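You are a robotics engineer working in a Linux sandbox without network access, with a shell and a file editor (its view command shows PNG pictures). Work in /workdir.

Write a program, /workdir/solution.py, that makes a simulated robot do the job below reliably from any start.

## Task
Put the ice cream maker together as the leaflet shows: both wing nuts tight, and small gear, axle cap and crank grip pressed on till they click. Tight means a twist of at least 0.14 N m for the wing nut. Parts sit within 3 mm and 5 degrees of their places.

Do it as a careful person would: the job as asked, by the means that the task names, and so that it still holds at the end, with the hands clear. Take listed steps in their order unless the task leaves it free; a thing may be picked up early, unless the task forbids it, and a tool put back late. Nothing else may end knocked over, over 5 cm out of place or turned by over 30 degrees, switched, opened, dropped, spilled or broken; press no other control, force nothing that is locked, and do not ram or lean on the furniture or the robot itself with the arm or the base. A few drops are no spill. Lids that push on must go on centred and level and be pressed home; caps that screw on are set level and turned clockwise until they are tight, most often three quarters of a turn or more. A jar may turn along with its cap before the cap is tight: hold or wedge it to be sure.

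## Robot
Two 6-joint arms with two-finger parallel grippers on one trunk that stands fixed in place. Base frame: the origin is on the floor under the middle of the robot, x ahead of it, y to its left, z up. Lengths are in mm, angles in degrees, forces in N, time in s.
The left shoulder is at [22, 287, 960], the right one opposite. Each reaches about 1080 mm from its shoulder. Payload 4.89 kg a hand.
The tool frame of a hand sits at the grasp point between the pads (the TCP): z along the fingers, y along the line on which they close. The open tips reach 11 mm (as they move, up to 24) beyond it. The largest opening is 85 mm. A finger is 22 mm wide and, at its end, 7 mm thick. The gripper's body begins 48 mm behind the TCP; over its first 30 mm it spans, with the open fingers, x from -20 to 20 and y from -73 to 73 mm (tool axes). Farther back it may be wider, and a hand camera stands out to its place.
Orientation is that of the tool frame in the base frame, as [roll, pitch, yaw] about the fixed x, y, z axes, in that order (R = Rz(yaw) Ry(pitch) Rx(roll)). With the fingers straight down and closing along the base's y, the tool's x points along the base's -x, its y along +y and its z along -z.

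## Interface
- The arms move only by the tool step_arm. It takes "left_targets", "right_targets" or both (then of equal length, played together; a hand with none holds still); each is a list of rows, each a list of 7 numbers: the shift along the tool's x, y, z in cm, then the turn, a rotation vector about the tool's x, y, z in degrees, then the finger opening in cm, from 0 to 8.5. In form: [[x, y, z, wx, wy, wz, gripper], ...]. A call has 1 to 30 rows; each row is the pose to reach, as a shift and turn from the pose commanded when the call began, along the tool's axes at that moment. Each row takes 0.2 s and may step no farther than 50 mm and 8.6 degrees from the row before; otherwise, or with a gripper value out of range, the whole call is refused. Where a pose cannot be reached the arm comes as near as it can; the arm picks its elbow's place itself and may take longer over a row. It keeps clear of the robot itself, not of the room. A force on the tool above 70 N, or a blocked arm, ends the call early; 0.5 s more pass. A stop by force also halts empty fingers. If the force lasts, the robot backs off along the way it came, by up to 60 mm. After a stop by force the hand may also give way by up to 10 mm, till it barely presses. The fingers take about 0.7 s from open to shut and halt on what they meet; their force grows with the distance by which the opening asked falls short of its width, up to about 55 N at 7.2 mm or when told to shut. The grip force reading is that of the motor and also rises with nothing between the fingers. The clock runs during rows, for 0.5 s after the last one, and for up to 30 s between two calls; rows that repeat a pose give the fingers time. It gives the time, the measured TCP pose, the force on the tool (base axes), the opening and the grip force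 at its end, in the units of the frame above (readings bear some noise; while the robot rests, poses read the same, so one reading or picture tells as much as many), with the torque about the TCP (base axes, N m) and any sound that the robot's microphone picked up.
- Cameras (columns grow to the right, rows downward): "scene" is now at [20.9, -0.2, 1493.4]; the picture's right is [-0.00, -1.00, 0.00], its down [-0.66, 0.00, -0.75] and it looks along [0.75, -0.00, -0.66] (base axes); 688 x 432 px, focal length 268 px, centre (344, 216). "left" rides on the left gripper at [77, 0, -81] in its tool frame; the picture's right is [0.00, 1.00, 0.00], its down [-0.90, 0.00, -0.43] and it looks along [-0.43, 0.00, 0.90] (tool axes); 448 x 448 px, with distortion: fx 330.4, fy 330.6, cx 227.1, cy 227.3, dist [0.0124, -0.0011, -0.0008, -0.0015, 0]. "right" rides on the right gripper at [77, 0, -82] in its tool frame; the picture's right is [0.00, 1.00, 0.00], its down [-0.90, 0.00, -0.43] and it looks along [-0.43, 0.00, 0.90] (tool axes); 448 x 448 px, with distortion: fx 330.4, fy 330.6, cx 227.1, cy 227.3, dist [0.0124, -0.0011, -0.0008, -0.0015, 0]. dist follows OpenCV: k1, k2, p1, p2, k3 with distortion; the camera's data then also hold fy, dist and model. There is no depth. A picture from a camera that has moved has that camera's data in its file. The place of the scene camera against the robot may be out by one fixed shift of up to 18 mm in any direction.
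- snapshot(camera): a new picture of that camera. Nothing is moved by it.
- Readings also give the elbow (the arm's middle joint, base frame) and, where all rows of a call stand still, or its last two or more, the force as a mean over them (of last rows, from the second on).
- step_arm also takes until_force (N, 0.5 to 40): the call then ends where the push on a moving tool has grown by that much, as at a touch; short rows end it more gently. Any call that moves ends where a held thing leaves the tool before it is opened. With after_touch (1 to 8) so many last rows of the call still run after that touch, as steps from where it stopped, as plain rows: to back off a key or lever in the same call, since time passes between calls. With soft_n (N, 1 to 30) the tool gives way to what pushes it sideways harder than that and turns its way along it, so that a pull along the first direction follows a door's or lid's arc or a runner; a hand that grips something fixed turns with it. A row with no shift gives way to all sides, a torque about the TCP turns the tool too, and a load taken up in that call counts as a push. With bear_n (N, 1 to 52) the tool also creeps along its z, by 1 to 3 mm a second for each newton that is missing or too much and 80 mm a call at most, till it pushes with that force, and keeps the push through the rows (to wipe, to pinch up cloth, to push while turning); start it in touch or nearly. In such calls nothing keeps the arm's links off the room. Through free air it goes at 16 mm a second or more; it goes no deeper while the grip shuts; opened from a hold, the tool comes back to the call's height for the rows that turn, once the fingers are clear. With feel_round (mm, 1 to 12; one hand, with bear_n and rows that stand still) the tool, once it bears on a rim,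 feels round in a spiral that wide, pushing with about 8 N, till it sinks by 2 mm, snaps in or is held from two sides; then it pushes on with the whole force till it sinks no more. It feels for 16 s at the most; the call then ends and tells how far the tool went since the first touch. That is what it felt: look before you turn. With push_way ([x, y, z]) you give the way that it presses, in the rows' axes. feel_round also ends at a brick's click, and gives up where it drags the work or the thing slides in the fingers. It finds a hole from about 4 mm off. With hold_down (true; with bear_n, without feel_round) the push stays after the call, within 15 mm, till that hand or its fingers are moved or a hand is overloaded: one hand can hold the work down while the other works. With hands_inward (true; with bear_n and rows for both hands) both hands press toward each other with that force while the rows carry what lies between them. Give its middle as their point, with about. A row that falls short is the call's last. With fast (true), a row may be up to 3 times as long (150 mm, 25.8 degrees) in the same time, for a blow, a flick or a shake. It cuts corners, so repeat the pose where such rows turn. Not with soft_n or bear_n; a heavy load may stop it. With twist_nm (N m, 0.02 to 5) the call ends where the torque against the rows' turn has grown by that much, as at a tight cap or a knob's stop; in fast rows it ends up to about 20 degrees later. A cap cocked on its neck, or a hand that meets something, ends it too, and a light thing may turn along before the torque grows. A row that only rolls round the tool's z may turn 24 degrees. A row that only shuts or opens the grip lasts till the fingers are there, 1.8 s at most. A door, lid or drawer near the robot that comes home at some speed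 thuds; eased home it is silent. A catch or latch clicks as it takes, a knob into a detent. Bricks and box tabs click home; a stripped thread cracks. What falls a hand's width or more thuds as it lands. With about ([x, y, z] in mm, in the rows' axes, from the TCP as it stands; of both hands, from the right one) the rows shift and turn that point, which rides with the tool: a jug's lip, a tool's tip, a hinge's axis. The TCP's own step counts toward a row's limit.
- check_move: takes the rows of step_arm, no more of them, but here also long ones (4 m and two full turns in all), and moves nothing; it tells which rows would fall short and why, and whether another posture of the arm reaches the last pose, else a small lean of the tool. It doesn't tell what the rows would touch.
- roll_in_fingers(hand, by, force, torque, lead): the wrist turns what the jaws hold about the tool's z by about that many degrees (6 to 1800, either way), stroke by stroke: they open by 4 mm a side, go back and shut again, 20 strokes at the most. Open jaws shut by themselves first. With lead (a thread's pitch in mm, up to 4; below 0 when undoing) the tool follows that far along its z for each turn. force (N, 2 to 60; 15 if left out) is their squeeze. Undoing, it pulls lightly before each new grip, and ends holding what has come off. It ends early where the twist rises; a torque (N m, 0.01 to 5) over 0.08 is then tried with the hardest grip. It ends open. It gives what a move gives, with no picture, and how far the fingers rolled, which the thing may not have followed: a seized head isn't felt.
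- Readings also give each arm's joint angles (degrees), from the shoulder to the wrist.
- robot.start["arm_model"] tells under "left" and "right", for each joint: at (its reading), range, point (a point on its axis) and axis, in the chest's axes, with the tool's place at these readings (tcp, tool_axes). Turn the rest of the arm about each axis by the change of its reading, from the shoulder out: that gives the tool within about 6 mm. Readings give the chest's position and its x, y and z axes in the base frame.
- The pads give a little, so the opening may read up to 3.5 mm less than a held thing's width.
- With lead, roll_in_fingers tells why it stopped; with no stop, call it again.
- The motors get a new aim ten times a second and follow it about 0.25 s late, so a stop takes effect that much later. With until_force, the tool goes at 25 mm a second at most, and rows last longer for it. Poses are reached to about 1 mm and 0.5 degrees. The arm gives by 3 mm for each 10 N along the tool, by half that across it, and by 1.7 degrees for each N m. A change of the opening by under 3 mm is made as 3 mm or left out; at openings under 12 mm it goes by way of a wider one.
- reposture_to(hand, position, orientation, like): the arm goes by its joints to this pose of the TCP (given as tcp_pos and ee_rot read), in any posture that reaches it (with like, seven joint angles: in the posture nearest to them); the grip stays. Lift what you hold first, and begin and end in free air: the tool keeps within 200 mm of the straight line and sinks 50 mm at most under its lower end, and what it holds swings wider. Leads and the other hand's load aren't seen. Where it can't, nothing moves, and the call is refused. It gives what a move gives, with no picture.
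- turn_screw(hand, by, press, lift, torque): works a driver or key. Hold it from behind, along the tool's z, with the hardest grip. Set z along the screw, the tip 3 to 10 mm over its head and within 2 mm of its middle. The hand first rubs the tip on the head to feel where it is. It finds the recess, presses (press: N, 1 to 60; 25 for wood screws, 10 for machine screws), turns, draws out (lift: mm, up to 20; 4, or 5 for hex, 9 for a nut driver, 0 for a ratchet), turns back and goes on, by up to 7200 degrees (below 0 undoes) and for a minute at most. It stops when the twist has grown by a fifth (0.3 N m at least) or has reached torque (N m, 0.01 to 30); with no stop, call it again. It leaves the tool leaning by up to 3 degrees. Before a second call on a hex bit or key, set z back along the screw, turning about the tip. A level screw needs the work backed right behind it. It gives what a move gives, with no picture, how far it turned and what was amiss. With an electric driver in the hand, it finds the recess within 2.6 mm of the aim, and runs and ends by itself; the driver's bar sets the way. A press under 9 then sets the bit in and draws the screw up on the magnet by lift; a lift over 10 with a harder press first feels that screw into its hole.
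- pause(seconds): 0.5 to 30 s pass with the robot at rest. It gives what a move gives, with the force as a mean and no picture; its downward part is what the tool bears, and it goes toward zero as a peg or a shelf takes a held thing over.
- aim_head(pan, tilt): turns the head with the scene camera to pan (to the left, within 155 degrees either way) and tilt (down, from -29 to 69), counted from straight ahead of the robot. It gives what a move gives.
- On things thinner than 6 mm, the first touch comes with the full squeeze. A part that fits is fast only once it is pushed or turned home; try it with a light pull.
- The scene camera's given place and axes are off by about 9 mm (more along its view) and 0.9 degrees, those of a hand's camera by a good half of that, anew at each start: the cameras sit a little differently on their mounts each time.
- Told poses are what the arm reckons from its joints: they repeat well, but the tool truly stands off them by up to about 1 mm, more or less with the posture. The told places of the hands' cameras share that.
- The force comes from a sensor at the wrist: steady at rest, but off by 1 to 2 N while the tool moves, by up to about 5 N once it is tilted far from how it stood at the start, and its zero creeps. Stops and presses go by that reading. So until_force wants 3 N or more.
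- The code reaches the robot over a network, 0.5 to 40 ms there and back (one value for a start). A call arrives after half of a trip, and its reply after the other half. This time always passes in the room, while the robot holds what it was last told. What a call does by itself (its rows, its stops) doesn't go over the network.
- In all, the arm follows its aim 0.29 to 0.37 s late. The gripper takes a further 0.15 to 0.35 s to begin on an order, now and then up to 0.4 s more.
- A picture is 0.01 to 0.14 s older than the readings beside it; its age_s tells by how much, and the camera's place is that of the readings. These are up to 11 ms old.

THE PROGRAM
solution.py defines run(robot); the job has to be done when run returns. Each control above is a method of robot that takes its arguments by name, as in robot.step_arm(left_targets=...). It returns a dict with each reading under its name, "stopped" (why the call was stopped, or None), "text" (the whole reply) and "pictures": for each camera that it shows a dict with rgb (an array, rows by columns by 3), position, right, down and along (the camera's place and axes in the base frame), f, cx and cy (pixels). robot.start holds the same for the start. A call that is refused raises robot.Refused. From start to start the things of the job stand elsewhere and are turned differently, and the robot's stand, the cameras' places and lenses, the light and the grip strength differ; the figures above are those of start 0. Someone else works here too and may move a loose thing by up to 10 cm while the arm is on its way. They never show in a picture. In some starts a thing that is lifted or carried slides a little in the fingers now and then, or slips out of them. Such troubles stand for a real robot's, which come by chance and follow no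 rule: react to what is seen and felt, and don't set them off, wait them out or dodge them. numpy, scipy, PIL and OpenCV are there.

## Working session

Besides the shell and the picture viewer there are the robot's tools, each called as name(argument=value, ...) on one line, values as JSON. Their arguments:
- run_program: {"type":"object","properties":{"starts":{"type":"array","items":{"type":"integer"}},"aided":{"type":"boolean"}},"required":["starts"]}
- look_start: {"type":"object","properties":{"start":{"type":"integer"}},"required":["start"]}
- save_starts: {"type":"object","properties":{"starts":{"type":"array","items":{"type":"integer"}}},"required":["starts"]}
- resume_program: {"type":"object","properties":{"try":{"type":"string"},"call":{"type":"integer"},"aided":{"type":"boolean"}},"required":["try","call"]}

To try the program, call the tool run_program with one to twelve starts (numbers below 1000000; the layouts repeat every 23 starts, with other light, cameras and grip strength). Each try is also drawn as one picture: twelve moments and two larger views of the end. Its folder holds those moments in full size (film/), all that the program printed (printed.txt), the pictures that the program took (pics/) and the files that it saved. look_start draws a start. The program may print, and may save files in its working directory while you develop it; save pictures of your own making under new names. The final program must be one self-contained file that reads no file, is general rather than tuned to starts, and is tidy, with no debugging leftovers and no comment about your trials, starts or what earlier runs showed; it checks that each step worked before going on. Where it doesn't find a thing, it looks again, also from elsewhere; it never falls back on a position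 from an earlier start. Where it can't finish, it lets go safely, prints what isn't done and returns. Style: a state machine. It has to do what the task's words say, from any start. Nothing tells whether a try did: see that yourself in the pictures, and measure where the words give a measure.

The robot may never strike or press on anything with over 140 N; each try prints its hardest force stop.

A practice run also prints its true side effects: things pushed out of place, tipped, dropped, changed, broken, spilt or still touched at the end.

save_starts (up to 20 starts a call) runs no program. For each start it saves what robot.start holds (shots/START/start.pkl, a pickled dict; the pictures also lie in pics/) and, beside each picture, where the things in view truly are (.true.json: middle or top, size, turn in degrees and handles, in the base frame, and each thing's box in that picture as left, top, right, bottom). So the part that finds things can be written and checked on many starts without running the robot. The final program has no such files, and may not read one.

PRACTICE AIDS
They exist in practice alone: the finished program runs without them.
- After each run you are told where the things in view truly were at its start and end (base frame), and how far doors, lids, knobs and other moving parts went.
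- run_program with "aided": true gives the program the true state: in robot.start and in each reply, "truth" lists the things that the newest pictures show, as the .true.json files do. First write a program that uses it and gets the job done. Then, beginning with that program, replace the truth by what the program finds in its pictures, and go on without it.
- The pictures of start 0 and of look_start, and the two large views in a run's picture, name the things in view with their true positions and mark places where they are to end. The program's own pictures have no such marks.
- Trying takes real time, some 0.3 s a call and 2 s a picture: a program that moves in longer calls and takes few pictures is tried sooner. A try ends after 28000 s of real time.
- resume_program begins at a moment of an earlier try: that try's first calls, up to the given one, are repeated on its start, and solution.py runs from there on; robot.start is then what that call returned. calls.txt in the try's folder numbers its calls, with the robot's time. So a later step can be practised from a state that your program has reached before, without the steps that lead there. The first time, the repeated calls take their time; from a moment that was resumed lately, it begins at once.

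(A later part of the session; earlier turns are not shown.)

```bash
cd /workdir; ls; wc -l src/*; cat /tmp/drop0.txt | wc -l; ps aux | grep -c t_drop
```

```text
dev
pics
runs
shots
solution.py
src
start0
    16 src/00_head.py
     7 src/05_dev.py
   150 src/10_geometry.py
    77 src/20_shapes.py
    61 src/25_parts.py
   239 src/30_vision.py
   324 src/40_finding.py
   197 src/55_arms.py
    86 src/60_space.py
   179 src/70_planning.py
    98 src/80_handling.py
   479 src/90_assembly.py
    16 src/99_dev.py
  1929 total
480
1
```

```bash
cd /workdir; cat src/90_assembly*
```

```text
# ---------------------------------------------------------------- the state machine

MOST_SETBACKS = 14
MOST_SETBACKS = 8  #DEV
TIGHT, TIGHT_ENOUGH, FORK_SHUT, FORK_OPEN = 0.22, 0.18, 17.0, 44.0
MOST_PECKS = 13
BRIDGE_TWISTS = [0, 0.8, -0.8]
MESH_TWISTS = [0, *[side * 1.1 * k for k in range(1, 7) for side in (1, -1)]]


def likeliest(spots, misses):
    """Which of some spots about a hole's supposed middle is likeliest to be over it, after the misses."""
    holes = lattice((4, 4, 0), 0.25)

    def chances(points):
        return 0.9 / (1 + np.linalg.norm(np.reshape(points, (-1, 1, 3))[..., :2] - holes[:, :2], axis=2) ** 6)

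    return np.argmax(chances(spots) @ ((1 + dot(holes, holes)) ** -2 * np.prod(1 - chances(misses), axis=0)))


class Assembly:
    """Each state is a method that returns the next one; trouble leads to recover."""

    def __init__(self, robot):
        self.robot, self.crew = robot, Crew(robot)
        self.link, self.scene = self.crew.link, None
        self.step, self.thing, self.hop, self.arm = None, None, None, None
        self.sureness, self.spin = 0.0, 0.0
        self.setbacks, self.hops, self.surveys = 0, 0, 0

    def run(self):
        state = self.find_table
        while state:
            log('==', state.__name__, self.step and self.step.title, 'call', CALLS[0], 'time', self.link.readings['time'])  #DEV
            try:
                state = state()
            except (Trouble, self.robot.Refused) as trouble:
                log('!! TROUBLE', repr(trouble))  #DEV
                self.setbacks += 1
                state = self.recover if self.setbacks < MOST_SETBACKS + 4 else self.report

    # ---- finding

    def find_table(self):
        """Finds the board roughly with the head's camera."""
        picture = self.robot.start['pictures']['scene']
        for pan in (0, 25, -25, None):
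            middle, share = spot_board(View(picture, told_pose(picture)))
            if share > 0.45:
                self.scene = self.crew.scene = Scene(frame(middle))
                return self.survey
            if pan is not None:
                self.robot.aim_head(pan=pan, tilt=42)
                picture = self.link.snapshot('scene')
        return self.report

    def survey(self):
        """Looks over the whole board; the first time, this also calibrates the hands' cameras."""
        views, scene = [], self.scene
        for arm in self.crew.arms:
            self.arm = arm
            some = self.crew.survey(arm, (0, 25, -25)[self.surveys % 3])
            if not self.surveys:
                arm.correction = calibrate(some)[0]
                for view in some:
                    view.pose = told_pose(view.picture) @ arm.correction
            views += some
        if not self.surveys:
            scene.board = find_board(views, scene.board)
            scene.ground = bare_ground(scene.board)
        self.surveys += 1
        scene.search(views, scene.board[:3, 3], (230, 480))
        if scene.tub.pose is None or self.thing and self.thing.pose is None:
            raise Trouble('something is missing')
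        scene.tub.pose = frame(scene.tub.pose[:3, 3], turn(UP, wrap(heading(scene.tub.pose[:3, 0]), 180)))
        return self.choose

    def undone(self):
        done = [thing.step for thing in self.scene.things if thing.fast] if self.scene else []
        return [step for step in STEPS if step not in done]

    def choose(self):
        """Takes up the first step of the leaflet that is not done."""
        if self.scene.tub.pose is None:
            return self.survey
        if not self.undone():
            return self.withdraw
        self.step = self.undone()[0]
        things = [t for t in self.scene.things if t.kind.name == self.step.name and t.step in (None, self.step)]
        self.thing = min(things, key=lambda t: (t.step is None, t.pose is None, t is not self.thing))
        if self.thing.step:
            return self.check
        return self.seek if self.thing.pose is None else self.look

    def seek(self):
        """Looks for a lost part around its last place, and then everywhere."""
        spot, self.thing.last_seen = self.thing.last_seen, None
        if spot is None:
            return self.survey
        spot = np.append(spot[:2], BOARD_TOP)
        self.scene.search(self.crew.views_of(spot, 120, 3, best_lean=22), spot, (150, 150))
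        return self.seek if self.thing.pose is None else self.look

    def look(self):
        """Finds the part's pose anew from close by."""
        thing = self.thing
        views = self.crew.views_of(thing.middle, thing.shape.radius, 2 + (len(thing.kind.rests) > 1), thing)
        self.scene.prepare(views, thing)
        fits = [one for ground in self.scene.grounds(thing) for one in (
            match(thing.kind, thing.middle, views, ground), settle_on(thing.kind, thing.pose, views, ground))]
        score, pose = max(fits, key=first)
        log('look', score, show(pose)); note('look', views, [(thing.shape, pose)]); truth(thing)  #DEV
        if score < FOUND:
            thing.lose(thing.middle)
            raise Trouble('the part is not where it was')
        thing.pose, self.sureness = pose, agreement(thing.shape, pose, views)
        return self.plan

    # ---- taking and leaving

    def rest(self):
        """How high the part's foot rests in the machine before it is fastened."""
        return self.step.seat[2] + self.step.proud

    def seat(self):
        """Where the part's foot belongs; the place of the crank grip turns with the wheel."""
        pose = self.scene.tub.pose @ frame(self.step.seat)
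        if self.step.name == 'grip':
            pose[:2, 3] = apply(self.scene.built('wheel').pose, (PIN_X, 0, 10))[:2]
        return pose

    def goals(self):
        """The poses in which the part may rest there."""
        return np.array([self.seat() @ frame(UP * self.step.proud, turn(UP, spin)) for spin in self.spins()])

    def spins(self):
        return range(0, 360, self.step.name != 'nut' and self.thing.kind.period or 15)

    def headroom(self):
        """How high over that rest the part is brought: just over its first gate, but clear of the studs."""
        return max(HOVER, self.step.gates[0][1] + 8) - self.rest()

    def plan(self):
        self.hop = plan_hop(self.crew.space(self.thing), self.crew.arms, self.thing, self.goals(), self.headroom() + 15)
        self.hops += 1
        log('plan', describe(self.thing), self.hop.price, self.hop.arm.name, 'w', self.hop.width, 'lean', tilt_of(self.hop.start @ self.hop.grasp @ frame(rotation=UPSIDE_DOWN)), 'to', self.hop.landing and show(self.hop.landing[0]))  #DEV
        if not np.isfinite(self.hop.price) or self.hops > 4 * len(STEPS):
            raise Trouble('no grasp suits the part')
        self.arm, self.thing.pose = self.hop.arm, self.hop.start
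        return self.pick

    def pick(self):
        arm, thing, hop = self.arm, self.thing, self.hop
        self.crew.travel(arm, backed(thing.pose @ hop.grasp, READY), hop.width + SPARE)
        view = arm.photograph()
        self.scene.prepare([view], thing)
        score, pose = track(thing.shape, thing.pose, [view], (2, 2, 0.15, 0.7, 0.7, 2), lattice((8, 8, 0), 1))
        log('ready', score, 'of', self.sureness, show(inverse(thing.pose) @ pose)); note('ready', [view], [(thing.shape, pose)]); truth(thing)  #DEV
        if score < 0.5 * self.sureness:
            raise Trouble('the part has moved')
        thing.pose, tool = pose, pose @ hop.grasp
        thing.failed_grasps.append(tool)
        if max(gap(arm.aim, backed(tool, READY))) > 2:
            arm.move(backed(tool, READY))
        if arm.creep(tool, 5, 4.5) > 3:
            raise Trouble('the fingers met something')
        if not self.link.readings['stopped']:
            arm.settle(tool)
        arm.grip(0)
        held = inverse(arm.pose) @ thing.pose
        jaws = held @ hop.grasp
        held = shifted(turned(held, swing(jaws[:3, 1], (0, 1, 0)), jaws[:3, 3]), (0, -jaws[1, 3], 0))
        thing.pose, thing.held, self.link.sounds = None, held, []
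        self.make_sure_of_load()
        if arm.shift(UP * 14, 5, until_force=15):
            raise Trouble('the part is caught')
        self.make_sure_of_load()
        return self.set_down if hop.landing else self.line_up

    def holding(self):
        return 0.4 * self.hop.width < self.arm.width < self.hop.width + 6

    def make_sure_of_load(self):
        if not self.holding():
            raise Trouble('the part is not in the hand')

    def let_go(self):
        """Opens the hand and draws it back; the part stays where it is."""
        arm, thing = self.arm, self.thing
        thing.pose, thing.held = arm.pose @ thing.held, None
        arm.grip(max(self.hop.width, arm.width) + SPARE)
        arm.move(arm.in_reach(backed(arm.aim, READY)), 15)

    def set_down(self):
        """Leaves the part on the mat, where a better grasp can be had."""
        arm, thing, space = self.arm, self.thing, self.crew.space()
        start, landing = self.hop.start, self.hop.landing
        ways = [landing] if landing else [(start, start), *landings(space, thing.kind, start[:3, :3])]
        tools = np.array([alike(way[0], thing.kind.period) @ inverse(thing.held) for way in ways])
        prices = tool_prices(space, [arm], tools.reshape(-1, 4, 4), self.hop.width, 'leave')[0]
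        prices += [(way[0][2, 3] - BOARD_TOP) / 10 for way in ways for _ in tools[0]]
        way, spin = np.unravel_index(np.argmin(prices), tools.shape[:2])
        tool = tools[way, spin]
        self.crew.travel(arm, shifted(tool, UP * 22))
        self.make_sure_of_load()
        arm.creep(shifted(tool, UP * -3), 2.5, 4)
        log('set down', show(arm.pose @ thing.held))  #DEV
        self.let_go()
        thing.pose = ways[way][1]
        return self.choose if self.setbacks < MOST_SETBACKS else self.withdraw

    # ---- building in

    def sight(self, base):
        """Refits the part in the hand, the machine and the part of it that comes next from a new picture."""
        self.make_sure_of_load()
        view = self.arm.photograph()
        if self.scene.refit_held(self.thing, view) < GLIMPSED and self.thing.shape.radius < 30:
            raise Trouble('the part sits badly in the hand')
        self.scene.refit_machine([view])
        if base is not self.scene.tub:
            self.scene.refit_part(base, [view])

    def line_up(self):
        """Holds the part over its place, turned as suits the arm best."""
        for again in range(3):
            tools = self.goals() @ inverse(self.thing.held)
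            prices = tool_prices(self.crew.space(), [self.arm], tools, self.hop.width, 'build', self.headroom())[0]
            prices += [gap(tool, self.arm.pose)[1] / (30 if again else 300) for tool in tools]
            if not np.isfinite(prices.min()):
                raise Trouble('this grasp does not suit the machine')
            self.spin, hover = self.spins()[np.argmin(prices)], shifted(tools[np.argmin(prices)], UP * self.headroom())
            if again and max(gap(self.arm.pose, hover)) < 5:
                return self.insert
            self.crew.travel(self.arm, hover)
            self.sight(self.scene.built(self.step.gates[0][0]))
        raise Trouble('the part keeps shifting in the hand')

    def foot(self):
        """The height of the foot of the part in the hand over the tub's."""
        return (self.arm.pose @ self.thing.held - self.scene.tub.pose)[2, 3]

    def centred(self, base, height, twist=0):
        """The pose of the part with its foot at a height, centred on a part of the machine."""
        tub, spin = self.scene.tub.pose, self.spin + twist
        if self.step.name == 'wheel':
            spin -= wrap(heading(self.scene.built('gear').pose[:3, 0]) - heading(tub[:3, 0]), 36) * 10 / 28
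        if base.kind.name == 'gear':
            spot = (self.arm.pose @ self.thing.held)[:3, 3]
        else:
            spot = apply(base.pose, np.subtract((*self.step.seat[:2], height), base.step.seat if base.step else 0))
        return frame((*spot[:2], tub[2, 3] + height), tub[:3, :3] @ turn(UP, spin))

    def pass_gate(self, base, height, floor):
        """Lowers the part through a gate; where it lands on a rim, it tries the spots around."""
        arm, thing, misses, meshing = self.arm, self.thing, [], base.kind.name == 'gear'
        through, bottom = height - min(4.5, 0.55 * (height - floor)), floor - 4 * (floor < self.rest() + 1)
        twists = MESH_TWISTS if meshing else BRIDGE_TWISTS if self.step.name == 'bridge' else [0]
        if self.foot() > height + 14:
            if arm.creep(self.centred(base, height + 7) @ inverse(thing.held), 5, 5) > 4:
                raise Trouble('the part met something on its way down')
            self.sight(base)
        for attempt, twist in zip(range(MOST_PECKS), itertools.cycle(twists)):
            if self.foot() < through:
                return
            if attempt in (2, 6) and not meshing:
                arm.shift(UP * 4, 4)
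                self.sight(base)
            goal = self.centred(base, max(self.foot(), height + 2.5), twist)
            if gap(goal, arm.pose @ thing.held)[1] > (1 if len(twists) == 1 else 0.45):
                arm.move(goal @ inverse(thing.held))
            off = (arm.pose @ thing.held - goal)[:3, 3]
            steps = lattice((3, 3, 0), 1) * (not meshing) - off.round() * (1, 1, 0)
            tried = [(tool @ thing.held - goal)[:3, 3] for tool, other in misses if other == twist]
            arm.peck(steps[likeliest(off + steps, tried)], max(-off[2].round(), 0), self.foot() - bottom, 4)
            log('peck', attempt, 'off', (arm.pose @ thing.held - goal)[:2, 3], 'foot', self.foot(), 'gate', height)  #DEV
            self.make_sure_of_load()
            misses.append((arm.pose, twist))
            if self.foot() > through and not meshing:
                arm.shift(UP * (through - 2 - self.foot()), 1.5, until_force=10)
                log('  push', (arm.pose @ thing.held - goal)[:2, 3], 'foot', self.foot())  #DEV
        if self.foot() > through:
            raise Trouble('the part finds no way in')

    def insert(self):
        gates, rest = self.step.gates, self.rest()
        for (name, height), floor in zip(gates, [height + 6 for _, height in gates[1:]] + [rest]):
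            self.pass_gate(self.scene.built(name), height, floor)
        if self.foot() > rest + 1.5 or not self.link.readings['stopped']:
            self.arm.shift(UP * (rest - 8 - self.foot()), 2, until_force=6)
        log('seated', self.foot(), 'of', rest)  #DEV
        self.make_sure_of_load()
        self.let_go()
        self.note_in_place(self.thing.pose)
        return self.check

    def note_in_place(self, pose):
        self.thing.pose = upright(frame((*pose[:2, 3], self.scene.tub.pose[2, 3] + self.rest()), pose[:3, :3]))
        self.thing.step, self.thing.failed_grasps = self.step, []

    # ---- fastening

    def best_hand(self, tools, prices):
        """Makes the arm with the cheapest of some tool poses the working one, and gives that pose."""
        arm, best = np.unravel_index(np.argmin(prices), prices.shape)
        if not np.isfinite(prices.min()):
            raise Trouble('no hand gets there')
        self.arm = self.crew.arms[arm]
        return tools[best]

    def fork_point(self):
        return apply(self.scene.built('bridge').pose, (*self.step.seat[:2], 24))

    def screw(self):
        """Turns the nut down with the fingers as a loose fork about its wings, half a turn at a time."""
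        arms, nut = self.crew.arms, self.thing
        forks = np.array([backed(frame(rotation=tool_axes(heading(self.fork_point() - arm.base), lean)), 16)
                          for arm in arms for lean in range(9)])
        tools = frame(self.fork_point()) @ forks
        fork = self.best_hand(forks, np.array([arm.strain(tools) + 30 * (1 + tools[:, 2, 2]) + (arm is not self.arm) / 3
                                               for arm in arms]))
        arm, start = self.arm, (heading(nut.pose[:3, 0] @ fork[:3, :3]) + 125) % 180 - 125

        def over_wings(height):
            return arm.in_reach(frame(self.fork_point() + UP * height) @ fork @ frame(rotation=turn(UP, start)))

        def rolled():
            return heading(arm.pose[:3, 0] @ fork[:3, :3])

        self.crew.travel(arm, over_wings(35), FORK_OPEN)
        view = arm.photograph()
        self.scene.refit_machine([view])
        self.scene.refit_part(self.scene.built('bridge'), [view])
        arm.move(over_wings(22), rest=0)
        if arm.creep(over_wings(0), 4, 5) > 3:
            raise Trouble('the fingers met something')
        arm.settle(over_wings(0))
        loose_strokes, twist = 2 * (nut.pose[2, 3] - self.scene.tub.pose[2, 3] - self.step.seat[2]) - 3, 0
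        for stroke in range(17):
            slack, arm.opening = arm.reading('ft_torque')[2], FORK_SHUT
            while rolled() < 90 and not twist:
                if not arm.roll(95 - rolled(), 23.9 if stroke < loose_strokes else 9.5, twist_nm=0.1):
                    break
                twist = self.tighten(slack)
            log('stroke', stroke, 'angle', rolled(), 'twist', twist)  #DEV
            arm.opening = FORK_OPEN
            if twist:
                break
            arm.roll(-190, 23.9)
        arm.grip(FORK_OPEN)
        arm.shift(UP * 35, 15)
        nut.fast = twist > TIGHT_ENOUGH
        if not nut.fast:
            raise Trouble('the nut is not tight')
        return self.check

    def tighten(self, slack):
        """Turns on in small steps and gives the greatest twist, or 0 if the nut still runs freely."""
        twists = []
        for step in range(13):
            self.arm.roll(3.5, 4)
            twist = self.arm.reading('ft_torque')[2] - slack
            twists += [twist] * bool(twist > 0.085)
            if twist > TIGHT or len(twists) > 4 or step > 5 and not twists:
                break
        return max(twists) if len(twists) > 2 or twist > TIGHT else 0

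    def press(self):
        """Presses on the part's top with the edge of the fingers, harder and harder, till it clicks."""
        thing, opening = self.thing, 14.0 * (self.step.name == 'gear')
        top = apply(thing.pose, (0, 0, thing.shape.vertices[:, 2].max()))
        edges = [frame(-axes @ (9.5 * np.sign(lean), 0, fingertip(opening)), axes)
                 for lean in range(-52, 53, 8) if abs(lean) > 8 for axes in [tool_axes(way, lean) for way in ROUND]]
        tools = frame(top + UP * 2) @ np.array(edges)
        prices = tool_prices(self.crew.space(thing), self.crew.arms, tools, opening - SPARE, 'take')
        prices += [[gap(tool, arm.pose)[1] / 200 + (arm is not self.arm) for tool in tools] for arm in self.crew.arms]
        touch, arm = shifted(self.best_hand(edges, prices), top), self.arm
        self.crew.travel(arm, shifted(touch, UP * 30), opening)
        arm.move(shifted(touch, UP * 8))
        slack = arm.reading('wrist_force')
        arm.move(shifted(touch, UP * -4), 1.5, until_force=3.5)
        for force in np.linspace(0, self.step.press, 11)[1:]:
            if self.link.heard('snap') or (touch - arm.pose)[2, 3] > self.step.proud + 5:
                break
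            arm.bear(self.thrust() * force - (arm.reading('wrist_force') - slack))
        arm.shift(UP * 50, 15)
        if not self.link.heard('snap'):
            raise Trouble('the part did not click')
        return self.check

    def thrust(self):
        """The way a pressed part pushes back; the grip is pressed toward the axle lest it lever the cap off."""
        if self.step.name != 'grip':
            return UP
        return UP + 0.35 * self.scene.built('wheel').pose[:3, 0]

    # ---- checking

    def heed_sounds(self):
        """A click tells that the part is fast, and a pop that the axle cap is no longer."""
        if self.step.press and self.link.heard('snap'):
            self.thing.fast = True
        if self.link.heard('pop') and self.step.name == 'grip':
            self.scene.built('cap').fast = False
        self.link.sounds = []

    def find_in_machine(self, views):
        """The agreement and the pose of the part at its seat, where it may also sit high or cocked."""
        shape, seat = self.thing.shape, frame(self.seat()[:3, 3], upright(self.thing.pose)[:3, :3])
        turns = set(np.linspace(-0.5, 0.5, 13)[1:] * (self.thing.kind.period % 360))
        self.scene.prepare(views, self.thing)
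        score, pose = track(shape, seat, views, (1, 1, 0.5, 1, 1, 3), lattice((3, 3, 6), 1) + UP * 6,
                            spun(seat, UP, turns, seat[:3, 3]))
        if score < 0.4 and not self.thing.fast:
            angles = np.arange(1, 4) * min(15, 300 / shape.radius)
            cocked = [one for axis in circle(1, 8) for one in spun(seat, (*axis, 0), angles, apply(seat, shape.middle))]
            score, pose = track(shape, pose, views, (1, 1, 1, 1, 1, 3), lattice((6, 6, 6), 1.5) + UP * 6, cocked,
                                (0.1, 0.1))
        return score, pose

    def check(self):
        """Looks whether the part sits where it should, and has it fastened if it is not fast yet."""
        thing, step = self.thing, self.step
        self.heed_sounds()
        views = self.crew.views_of(thing.middle, thing.shape.radius, 2, thing, arm=self.arm, best_lean=46)
        if not self.scene.refit_machine(views):
            raise Trouble('the machine is not where it was')
        score, pose = self.find_in_machine(views)
        off = (pose - self.seat())[:3, 3]
        log('check', score, 'off', off, 'tilt', tilt_of(pose), 'yaw', heading(pose[:3, 0])); note('check', views, [(thing.shape, pose)]); truth(thing)  #DEV
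        if score > SEEN:
            thing.pose = pose
        if thing.fast:
            return self.choose
        if score < SEEN:
            thing.lose(self.seat()[:3, 3])
            raise Trouble('the part is not in the machine')
        if np.hypot(*off[:2]) > 3 or off[2] > step.proud + 2.5 or tilt_of(pose) > 5:
            thing.step, self.sureness = None, score
            self.setbacks += 1
            log('!! TROUBLE out of place')  #DEV
            return self.plan if self.setbacks < MOST_SETBACKS else self.withdraw
        thing.fast = not step.proud
        return self.choose if thing.fast else self.press if step.press else self.screw

    # ---- trouble and the end

    def recover(self):
        """Gets the hand clear, with its part set down safely, and starts the step again."""
        arm, thing, onward = self.arm, self.thing, self.choose
        if thing and thing.held is not None:
            if self.holding():
                self.hop = self.hop._replace(landing=None)
                if not arm.shift(UP * 35, 5, until_force=15):
                    return self.set_down
                self.let_go()
            else:
                pose = arm.pose @ thing.held
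                thing.lose(apply(pose, thing.shape.middle))
                if np.hypot(*(pose - self.goals()[0])[:2, 3]) < 12:
                    self.note_in_place(pose)
                    onward = self.check
                arm.grip(max(self.hop.width, arm.width) + SPARE)
        if arm and arm.pose[2, 3] < BOARD_TOP + 220:
            arm.move(arm.in_reach(backed(arm.pose, 40)), 10, until_force=15)
        return onward if self.setbacks < MOST_SETBACKS else self.withdraw

    def withdraw(self):
        self.crew.park(*self.crew.arms)
        return self.report

    def report(self):
        if self.undone():
            print('Not done:', ', '.join(step.title for step in self.undone()))
        return None


def run(robot):
    Assembly(robot).run()
```

```bash
cd /workdir; cat src/40_finding.py src/80_handling.py
```

```text
# ---------------------------------------------------------------- finding things

BOARD_TOP, CELL = 759.0, 2.0
FOUND, SEEN, GLIMPSED = 0.5, 0.28, 0.2
PLAY = {'dasher': (1, 4), 'nut': (1, 10), 'gear': (0.05, 5), 'wheel': (0.3, 2), 'grip': (1, 1)}  # lean, spin


class Relief:
    """The heights of the table and of what stands on it, on a grid about the board."""

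    def __init__(self, corner, heights):
        self.corner, self.heights = corner, heights

    def cells(self, points):
        cells = np.rint((np.asarray(points)[..., :2] - self.corner) / CELL).astype(int)
        return tuple(np.clip(cells[..., k], 0, self.heights.shape[k] - 1) for k in (0, 1))

    def under(self, points):
        return self.heights[self.cells(points)]

    def with_points(self, *clouds):
        heights = self.heights.copy()
        for points in clouds:
            np.maximum.at(heights, self.cells(points), points[:, 2].astype(np.float32))
        return Relief(self.corner, heights)

    def grown(self, margin):
        disc = cv2.getStructuringElement(cv2.MORPH_ELLIPSE, (2 * round(margin / CELL) + 1,) * 2)
        return Relief(self.corner, cv2.dilate(self.heights, disc))


def bare_ground(board):
    """The relief of the table with the board and its holders; it begins at the table's near edge."""
    table = np.full((int(590 / CELL), int(1400 / CELL)), board[2, 3] - BOARD_HEIGHT, np.float32)
    return Relief(board[:2, 3] - (190, 700), table).with_points(apply(board, lattice((149, 419, 0), 1)),
                                                                apply(board, HOLDERS.skin()))


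def spot_board(view):
    """Roughly where the board's middle lies in a head picture, and how much of the mat shows there."""
    x, y = np.meshgrid(np.arange(400, 1250, 10.0), np.arange(-800, 800, 10.0), indexing='ij')
    ground = np.stack([x, y, np.full(x.shape, BOARD_TOP)], -1)
    colours = np.maximum(view.sample(view.project(ground)[0]), 0) + 10
    red, green, blue = np.moveaxis(np.log(colours / (view.rgb.mean((0, 1)) + 10)), -1, 0)
    mat = ((green - red > 0.05) & (green - blue < 0.2)).astype(np.float32)
    inner, outer = (cv2.boxFilter(mat, -1, size, normalize=False) for size in ((83, 29), (91, 37)))
    best = np.unravel_index(np.argmax(2 * inner - outer), mat.shape)
    return ground[best], inner[best] / (83 * 29)


def sort_colours(view, board):
    """For each known colour, how likely each pixel has it; the mat in the picture sets the balance."""
    logs = np.log(view.smooth + 8)
    pixels = view.project(apply(board, lattice((130, 400, 0), 10)))[0]
    samples = look_up(logs, pixels[None])[0, view.inside(pixels)]
    green = samples[:, 1] - samples[:, 0] - abs(samples[:, 1] - samples[:, 2] - 0.15) / 2
    if len(samples) > 30:
        samples = samples[(green > np.percentile(green, 80) - 0.1) & (green < np.percentile(green, 80) + 0.05)]
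        logs = logs - np.median(samples, axis=0)
    else:
        logs = logs - np.median(logs, axis=(0, 1)) + COLOURS['wood'][0] @ np.array([[1, 0, 0], [0, 0, 1], [1, 1, 1]])
    tones = (logs @ np.array([[1, 0, 0], [-1, -1, 1], [0, 1, 0]])).astype(np.float32)
    odds = {name: (1 + np.sum(((tones - np.float32(middle)) / np.float32(spread)) ** 2, axis=-1) / 5) ** -4
            / np.float32(np.prod(spread)) for name, (middle, spread) in COLOURS.items()}
    total = sum(odds.values()) + 0.2
    return {name: (255 * chance / total).astype(np.uint8) for name, chance in odds.items()}


def likeness(view, kind):
    return sum(view.colours[name].astype(np.float32) for name in kind.colours) / 255


def in_sight(view, points):
    seen = view.inside(view.project(points)[0])
    seen[seen] = ~view.hidden(points[seen], view.blockers)
    return seen


def cover(kind, pose, views, shifts):
    """How much of a part would show its colours after each of many small shifts."""
    points = apply(pose, kind.shape.middle + 0.88 * (kind.shape.skin(36) - kind.shape.middle))
    total, seen = np.zeros(len(shifts)), 10
    for view in views:
        shown = points[in_sight(view, points)]
        if len(shown):
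            pixels = view.project(shown[:, None] + shifts)[0]
            total = total + sum(look_up(view.colours[name], pixels).sum(axis=0) for name in kind.colours) / 255
            seen += len(shown)
    return total / seen


def hints(kind, views, ground, relief, centre, reach, count):
    """The spots about a centre that look most like a kind of part."""
    x, y = np.meshgrid(*(middle + np.arange(-r, r, CELL) for middle, r in zip(centre, reach)), indexing='ij')
    grid = np.stack([x, y, 0 * x], -1)
    grid[..., 2] = cv2.blur(ground.under(grid), (5, 5)) + kind.level
    colour, corners, seen = np.zeros((3, *x.shape), np.float32)
    for view in views:
        pixels, coarse = view.project(grid)[0], grid[::4, ::4]
        sight = in_sight(view, coarse.reshape(-1, 3)).reshape(coarse.shape[:2]).repeat(4, 0).repeat(4, 1)
        sight = sight[:len(x), :len(x[0])] * view.inside(pixels)
        xx, xy, yy = np.moveaxis(cv2.GaussianBlur(view.lines, (0, 0), 6), -1, 0)
        corners += sight * look_up(np.minimum(xx + yy - np.hypot(xx - yy, 2 * xy), 0.2), pixels)
        colour += sight * look_up(likeness(view, kind), pixels)
        seen += sight
    free = (cv2.dilate(relief.under(grid) - ground.under(grid), np.ones((5, 5))) < 1) & (x > ground.corner[0] + 4)
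    colour, corners, size = colour / (seen + 0.3), corners / (seen + 0.3), kind.shape.radius / CELL
    inner, outer = (cv2.GaussianBlur(colour, (0, 0), share * size) for share in (0.45, 1.2))
    score = (inner - 0.7 * outer) * cv2.GaussianBlur(corners * free, (0, 0), 0.45 * size) * free
    spots, least = [], 0.15 * score.max()
    while len(spots) < count and score.max() > least:
        spots.append(grid[np.unravel_index(np.argmax(score), score.shape)])
        score[np.linalg.norm(grid - spots[-1], axis=-1) < 1.1 * kind.shape.radius] = 0
    return spots


def headings(kind, rest, step):
    """A rest of a kind of part under all headings that look different."""
    period = kind.period if abs(rest[2, 2]) > 0.99 else 360
    return [turn(UP, yaw) @ rest for yaw in np.linspace(0, period, max(round(period / step), 1), endpoint=False)]


def resting(shape, rotation, spot, level):
    """The pose of a turned shape with its middle over a spot and its lowest point on a level."""
    middle = rotation @ shape.skin(200).mean(axis=0)
    return frame((spot[0] - middle[0], spot[1] - middle[1], level - (shape.vertices @ rotation[2]).min()), rotation)


def facing_views(views, spot, count):
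    """The nearest views that show a spot."""
    shown = [view for view in views if in_sight(view, spot + lattice((8, 8, 0), 8)).mean() > 0.4]
    return sorted(shown, key=lambda view: np.linalg.norm(view.eye - spot))[:count]


def merit(kind, pose, views):
    marked = agreement(kind.mark, pose, views) if kind.mark else 0
    return agreement(kind.shape, pose, views) + 0.4 * (cover(kind, pose, views, np.zeros((1, 3)))[0] + marked)


def even_level(shape, pose, ground):
    """The height of the ground under a part if that is even enough for it to lie flat, else None."""
    skin = apply(pose, shape.skin(300))
    middle = skin.mean(axis=0)
    level = ground.under(middle + 1.1 * (skin - middle)).max()
    foot = skin[skin[:, 2] < skin[:, 2].min() + 3]
    support = middle + 0.4 * (foot - middle) if np.linalg.norm(foot.mean(axis=0)[:2] - middle[:2]) < 3 else skin
    return level if ground.under(support).min() > level - 1 else None


def settle_on(kind, pose, views, ground):
    """Fits a loose part's pose to the edges, and gives its merit; on even ground it keeps to its rest."""
    shape = kind.shape
    level, reaches = even_level(shape, pose, ground), (8, 6, 4, 3, 2, 2) if shape.radius > 60 else (5, 4, 3, 2, 2)
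    if level is None:
        pose = fit(shape, pose, views, (6, 6, 4, *[500 / shape.radius] * 3), reaches[:2] + reaches)
    else:
        turns = (0.2, 0.2, 10) if abs(pose[2, 2]) > 0.99 else (10, 1, 10)
        pose = shifted(pose, UP * (level - apply(pose, shape.vertices)[:, 2].min()))
        pose = fit(shape, pose, views, (6, 6, 0.2, *turns), reaches, axes=turn(UP, heading(pose[:3, 2])))
    return merit(kind, pose, views), pose


def match(kind, spot, views, ground):
    """The merit and the pose of the best fit of a kind of part near a spot."""
    shape = kind.shape
    around = lattice((shape.radius, shape.radius, 0), CELL) * 0.8
    heights = ground.under(spot + around)
    low, rise = heights.min(), min(np.ptp(heights), 17)
    slope = np.linalg.lstsq(around, np.minimum(heights - low, rise), rcond=None)[0]
    leans = [np.eye(3)] + [swing(UP, UP - 1.3 * slope)] * bool(np.linalg.norm(slope) > 0.05)
    reach = np.clip(0.4 * shape.radius, 6, 30)
    shifts = np.vstack([lattice((reach, reach, 0), max(reach / 9, 1.2)) + UP * lift
                        for lift in np.linspace(0, rise, int(rise / 3) + 1)])
    guesses = []
    for rest, lean in itertools.product(kind.rests, leans):
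        tries = []
        for rotation in headings(kind, rest, np.clip(240 / shape.radius, 4, 15)):
            pose = resting(shape, lean @ rotation, spot, low)
            scores = slide(shape, pose, views, shifts) + 0.5 * cover(kind, pose, views, shifts)
            tries.append((scores.max(), shifted(pose, shifts[np.argmax(scores)])))
        guesses += [pose for _, pose in sorted(tries, key=first, reverse=True)[:2 + 4 // len(kind.rests)]]
    best = max((settle_on(kind, pose, views, ground) for pose in guesses), key=first)
    if kind.mark:
        twins = [best[1] @ frame(rotation=turn(UP, angle)) for angle in (64, 116, 180, 244, 296)]
        best = max([best, *(settle_on(kind, pose, views, ground) for pose in twins)], key=first)
    if best[0] < 0.45 or even_level(shape, best[1], ground) is not None:
        return best
    for size in (220, 150):
        jolts = [turned(best[1], turn((*axis, spin), size / shape.radius), apply(best[1], shape.middle))
                 for axis, spin in zip(circle(1, 8), (0.4, -0.4) * 4)]
        best = max([best, *(settle_on(kind, pose, views, ground) for pose in jolts)], key=first)
    return best


def find_board(views, rough):
    shifts = lattice((70, 50, 0), 2)
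    scores = np.concatenate([slide(BOARD, rough, views, some, 80) for some in np.array_split(shifts, 4)])
    return fit(BOARD, shifted(rough, shifts[np.argmax(scores)]), views, (5, 5, 0.3, 0.02, 0.02, 2), count=300)


class Thing:
    """A part: its pose if known, its pose in the tool's frame while held, its step once built in."""

    def __init__(self, kind):
        self.kind, self.shape, self.skin = kind, kind.shape, kind.shape.skin()
        self.pose, self.held, self.last_seen, self.failed_grasps = None, None, None, []
        self.step, self.fast, self.fallen = None, False, False

    def lose(self, spot):
        """Notes that the part has got away at a spot; from now on it may lie anyhow and on anything."""
        self.kind = self.kind._replace(rests=[*self.kind.rests, *self.kind.tumbles], tumbles=[])
        self.pose, self.held, self.step, self.last_seen, self.fallen = None, None, None, spot, True

    @property
    def middle(self):
        return apply(self.pose, self.shape.middle)


class Scene:
    """What is known of the table: the board and the things on it."""

    def __init__(self, board):
        self.board, self.ground = board, bare_ground(board)
        self.things = [Thing(kind) for kind in [*KINDS.values(), KINDS['nut']]]
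        self.tub = self.things[0]

    def others(self, *but):
        return [thing for thing in self.things if thing.pose is not None and thing not in but]

    def relief(self, *but):
        return self.ground.with_points(*[apply(thing.pose, thing.skin) for thing in self.others(*but)])

    def prepare(self, views, *but):
        """Sorts the views' colours and tells them what may hide the given things."""
        for view in views:
            view.colours = view.colours or sort_colours(view, self.board)
            view.blockers = [*view.hand, (HOLDERS, self.board), *[(t.shape, t.pose) for t in self.others(*but)]]

    def grounds(self, thing):
        """What a loose part may be lying on."""
        return [self.ground, self.relief(thing)] if thing.fallen else [self.ground]

    def matches(self, thing, views, centre, reach):
        kind = thing.kind
        for ground in self.grounds(thing):
            spots = hints(kind, views, ground, self.relief(), centre, reach, 5 if kind.shape.radius < 30 else 2)
            if kind.name == 'dasher' and not thing.fallen:
                spots.append(apply(self.board, DASHER_STAND) + UP * kind.level)
            for spot in spots:
                if facing := facing_views(views, spot, 4):
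                    score, pose = match(kind, spot, facing, ground)
                    if thing.fallen: log('  offer', kind.name, score, agreement(kind.shape, pose, facing), spot.round(), show(pose)); note('offer', facing, [(kind.shape, pose)])  #DEV
                    if score > FOUND and agreement(kind.shape, pose, facing) > SEEN * thing.fallen:
                        yield score, pose, kind.name

    def search(self, views, centre, reach):
        """Looks for the missing things, large ones first; the best fits have the first choice."""
        for large in (True, False, False):
            self.prepare(views)
            missing = [thing for thing in self.things
                       if thing.pose is None and thing.held is None and (thing.shape.radius > 30) == large]
            samples = {thing.kind.name: thing for thing in sorted(missing, key=lambda thing: thing.fallen)}
            offers = [offer for thing in samples.values() for offer in self.matches(thing, views, centre, reach)]
            for score, pose, name in sorted(offers, key=first, reverse=True):
                middle, hollow = apply(pose, KINDS[name].shape.middle), ('tub', 'can') * samples[name].fallen
                taken = any(np.linalg.norm(t.middle - middle) < 16 for t in self.others() if t.kind.name not in hollow)
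                takers = [thing for thing in missing if thing.kind.name == name and thing.pose is None]
                if takers and not taken:
                    takers[0].pose = pose
                    log('found', name, round(score, 2), describe(takers[0]))  #DEV

    def built(self, name):
        """The tub, or the part of a name that is in the machine; None if it is not."""
        return next((t for t in self.things if t.kind.name == name and (t.step or t is self.tub)), None)

    def refit_machine(self, views):
        """Brings the machine's pose up to date if the views show enough of it; tells whether it is there."""
        old, rigid = self.tub.pose, [self.tub, *filter(None, [self.built('bridge')])]
        shape = Shape(*[placed((t.shape.vertices, t.shape.faces), inverse(old) @ t.pose) for t in rigid])
        self.prepare(views, *rigid)
        if sum(len(view.outline(shape, old, 400)[0]) for view in views) < 50:
            return True
        start = frame((*old[:2, 3], self.board[2, 3]), old[:3, :3])
        for shifts in (lattice((12, 12, 0), 1), lattice((110, 110, 0), 3)):
            score, pose = track(shape, start, views, (2, 2, 0.25, 0.02, 0.02, 2), shifts,
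                                spun(start, UP, (-15, -10, -5, 5, 10, 15), start[:3, 3]))
            log('machine', round(score, 2), show(pose)); note('machine', views, [(shape, pose)])  #DEV
            if score > SEEN:
                break
        if score > GLIMPSED:
            self.tub.pose = upright(pose)
            for thing in self.things:
                if thing.step:
                    thing.pose = self.tub.pose @ inverse(old) @ thing.pose
        return score > GLIMPSED

    def refit_held(self, thing, view):
        """Refits a part in the hand. One picture hardly tells its distance, so a slip is taken to be upright."""
        self.prepare([view])
        old, jaws, pinch = view.tool @ thing.held, view.tool[:3, 1], apply(view.tool, (0, 0, 18))
        across = unit(np.cross(jaws, apply(old, thing.shape.middle) - view.eye))
        away, pivot = np.cross(across, jaws), apply(inverse(old), pinch)
        score, pose = track(thing.shape, old, [view], (0.5, 0.3, 0.02, 0.4, 0.6, 0.6), np.outer(range(-9, 10), across),
                            spun(old, jaws, (-24, -16, -8, 8, 16, 24), pinch), (0.17, 0.3),
                            axes=np.c_[across, jaws, away], pivot=pivot)
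        slip, level = apply(pose, pivot) - pinch, away * (1, 1, 0)
        share = np.clip(abs(slip @ across) - 2, 0, 1) * (thing.kind.name != 'can')
        pose = shifted(pose, -share * away * (level @ slip) / (level @ level + 0.05))
        log('held', score, 'slip', slip @ np.c_[across, jaws, away], 'moved', apply(pose, pivot) - pinch, rotvec(pose[:3, :3] @ old[:3, :3].T) @ view.tool[:3, :3], show(pose)); note('held', [view], [(thing.shape, pose)]); truth(thing)  #DEV
        if score > GLIMPSED:
            thing.held = inverse(view.tool) @ pose
        view.hand.append((thing.shape, pose))
        return score

    def refit_part(self, thing, views):
        """Corrects the pose of a part of the machine that has some play, and gives its agreement."""
        self.prepare(views, thing)
        lean, spin = PLAY.get(thing.kind.name, (0.05, 0.5))
        pose = fit(thing.shape, thing.pose, views, (0.5, 0.5, 0.1, lean, lean, spin), count=300)
        score = agreement(thing.shape, pose, views)
        log('  base', thing.kind.name, score, show(inverse(self.tub.pose) @ pose)); note('base', views, [(thing.shape, pose)])  #DEV
        if score > SEEN:
            thing.pose = pose
        return score
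# ---------------------------------------------------------------- moving among the things

# Views of half the board: the spot against the board's middle, the distance, the azimuth and the lean.
SURVEY = [(35, 10, 340, -15, 44), (75, 90, 370, -55, 28), (-85, 110, 350, -10, 15), (85, 260, 380, 5, 36),
          (-85, 290, 360, 45, 18), (55, 400, 360, -40, 25), (-55, 410, 350, -5, 12)]
LIFTS = (0, 20, 40, 65, 90, 120, 150, 190, 240)


class Trouble(Exception):
    """Something did not go as planned."""


class Crew:
    """Both arms at the table: they travel clear of things and of each other, and find places to look from."""

    def __init__(self, robot):
        self.link = Link(robot)
        self.arms = [Arm(self.link, name) for name in ('left', 'right')]
        self.scene = None

    def space(self, *but):
        return Space(self.scene.relief(*but), self.scene.board)

    def airspace(self):
        """The room for free travel; while something is missing, it may stand anywhere."""
        relief = self.scene.relief()
        missing = [thing for thing in self.scene.things if thing.pose is None and thing.held is None]
        if missing:
            height = max(np.ptp(thing.shape.vertices[:, 2]) for thing in missing) + 5
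            relief = relief.with_points(apply(self.scene.board, lattice((200, 470, 0), CELL) + UP * height))
        return Space(relief, self.scene.board)

    def route(self, arm, goal, opening):
        """The lowest clear way to a goal: straight up, over by the joints, straight down."""
        space, start = self.airspace(), arm.aim
        loads = [apply(thing.held, thing.shape.skin(200)) for thing in self.scene.things if thing.held is not None]
        points = np.vstack([part(width) for part in (finger_points, body_points) for width in (arm.width, opening)] + loads)
        ends = []
        for pose in (start, goal):
            raised = np.array([arm.in_reach(shifted(pose, UP * lift)) for lift in LIFTS])
            ends.append([(LIFTS[k], raised[1:k + 1], raised[k]) for k in np.flatnonzero(space.passable(arm, raised, points))])
        for (_, up, high), (_, down, over) in sorted(itertools.product(*ends), key=lambda pair: pair[0][0] + pair[1][0]):
            arc = arm.arc(high, over)
            if arc and space.passable(arm, np.array(arc), points).all():
                rise, fall = ([pose for a, b in zip(way, way[1:]) for pose in arm.line(a, b)]
                              for way in ([start, *up], [*down[::-1], goal]))
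                return rise, arc, fall
        raise Trouble('there is no clear way')

    def travel(self, arm, goal, opening=None):
        """Takes a hand to a pose, and changes its opening on the way; the other hand makes room."""
        self.park(*[other for other in self.arms if other is not arm])
        self.go(arm, goal, opening)

    def go(self, arm, goal, opening):
        rise, arc, fall = self.route(arm, goal, arm.width if opening is None else opening)
        stopped = arm.follow(rise)
        arm.opening = arm.opening if opening is None else opening
        stopped = stopped or arm.follow(arc + arc[-1:] * bool(fall) + fall + [goal] * 2)
        if stopped or gap(arm.pose, goal)[0] > 12:
            raise Trouble(f'the move was cut short: {stopped}')
        if max(gap(arm.pose, goal)) > 2:
            arm.aim = arm.pose

    def park(self, *arms):
        for arm in arms:
            place = frame((560, 420 * arm.side, 1030), DOWNWARD)
            if gap(arm.pose, place)[0] > 40:
                self.go(arm, place, None)

    def survey(self, arm, shift):
        """Pictures of an arm's half of the board."""
        views = []
        for x, y, distance, azimuth, lean in SURVEY:
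            spot = self.scene.board[:3, 3] + (x + shift, arm.side * (y + shift), 0)
            self.travel(arm, arm.in_reach(arm.watching(spot, distance, arm.side * (azimuth + shift), lean)), WIDE_OPEN)
            views.append(arm.photograph())
        return views

    def views_of(self, spot, radius, count, *but, arm=None, best_lean=34):
        """Pictures of a spot from several sides, as near as a thing of that radius allows."""
        arm = arm or min(self.arms, key=lambda arm: np.linalg.norm(arm.base - spot))
        choices = np.array(list(itertools.product((0, 35, 80, 150), range(-120, 121, 20), (10, 22, 34, 46, 58))))
        tools = np.array([arm.watching(spot, 175 + 1.3 * radius + more, heading(spot - arm.base) + azimuth, lean)
                          for more, azimuth, lean in choices])
        eyes = (tools @ arm.mount)[:, :3, 3]
        points = np.vstack([finger_points(WIDE_OPEN), body_points(WIDE_OPEN)])
        shown = self.space(*but).shown(spot + lattice((1, 1, 0), 1) * min(0.6 * radius, 20), eyes)
        prices = arm.strain(tools) + choices[:, 0] / 70 + abs(choices[:, 2] - best_lean) / 30 + 4 * (1 - shown)
        prices[~self.airspace().passable(arm, tools, points)] = np.inf
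        views = []
        while len(views) < count and np.isfinite(prices.min()):
            best = np.argmin(prices + abs(arm.solve(tools)[0][:, 5] - arm.solve(arm.pose)[0][5]) / 150)
            self.travel(arm, tools[best], WIDE_OPEN)
            views.append(arm.photograph())
            apart = np.degrees(np.arccos(np.clip(unit(eyes - spot) @ unit(eyes[best] - spot), -1, 1)))
            prices += 4 * np.maximum(1 - apart / 42, 0)
        return views
```

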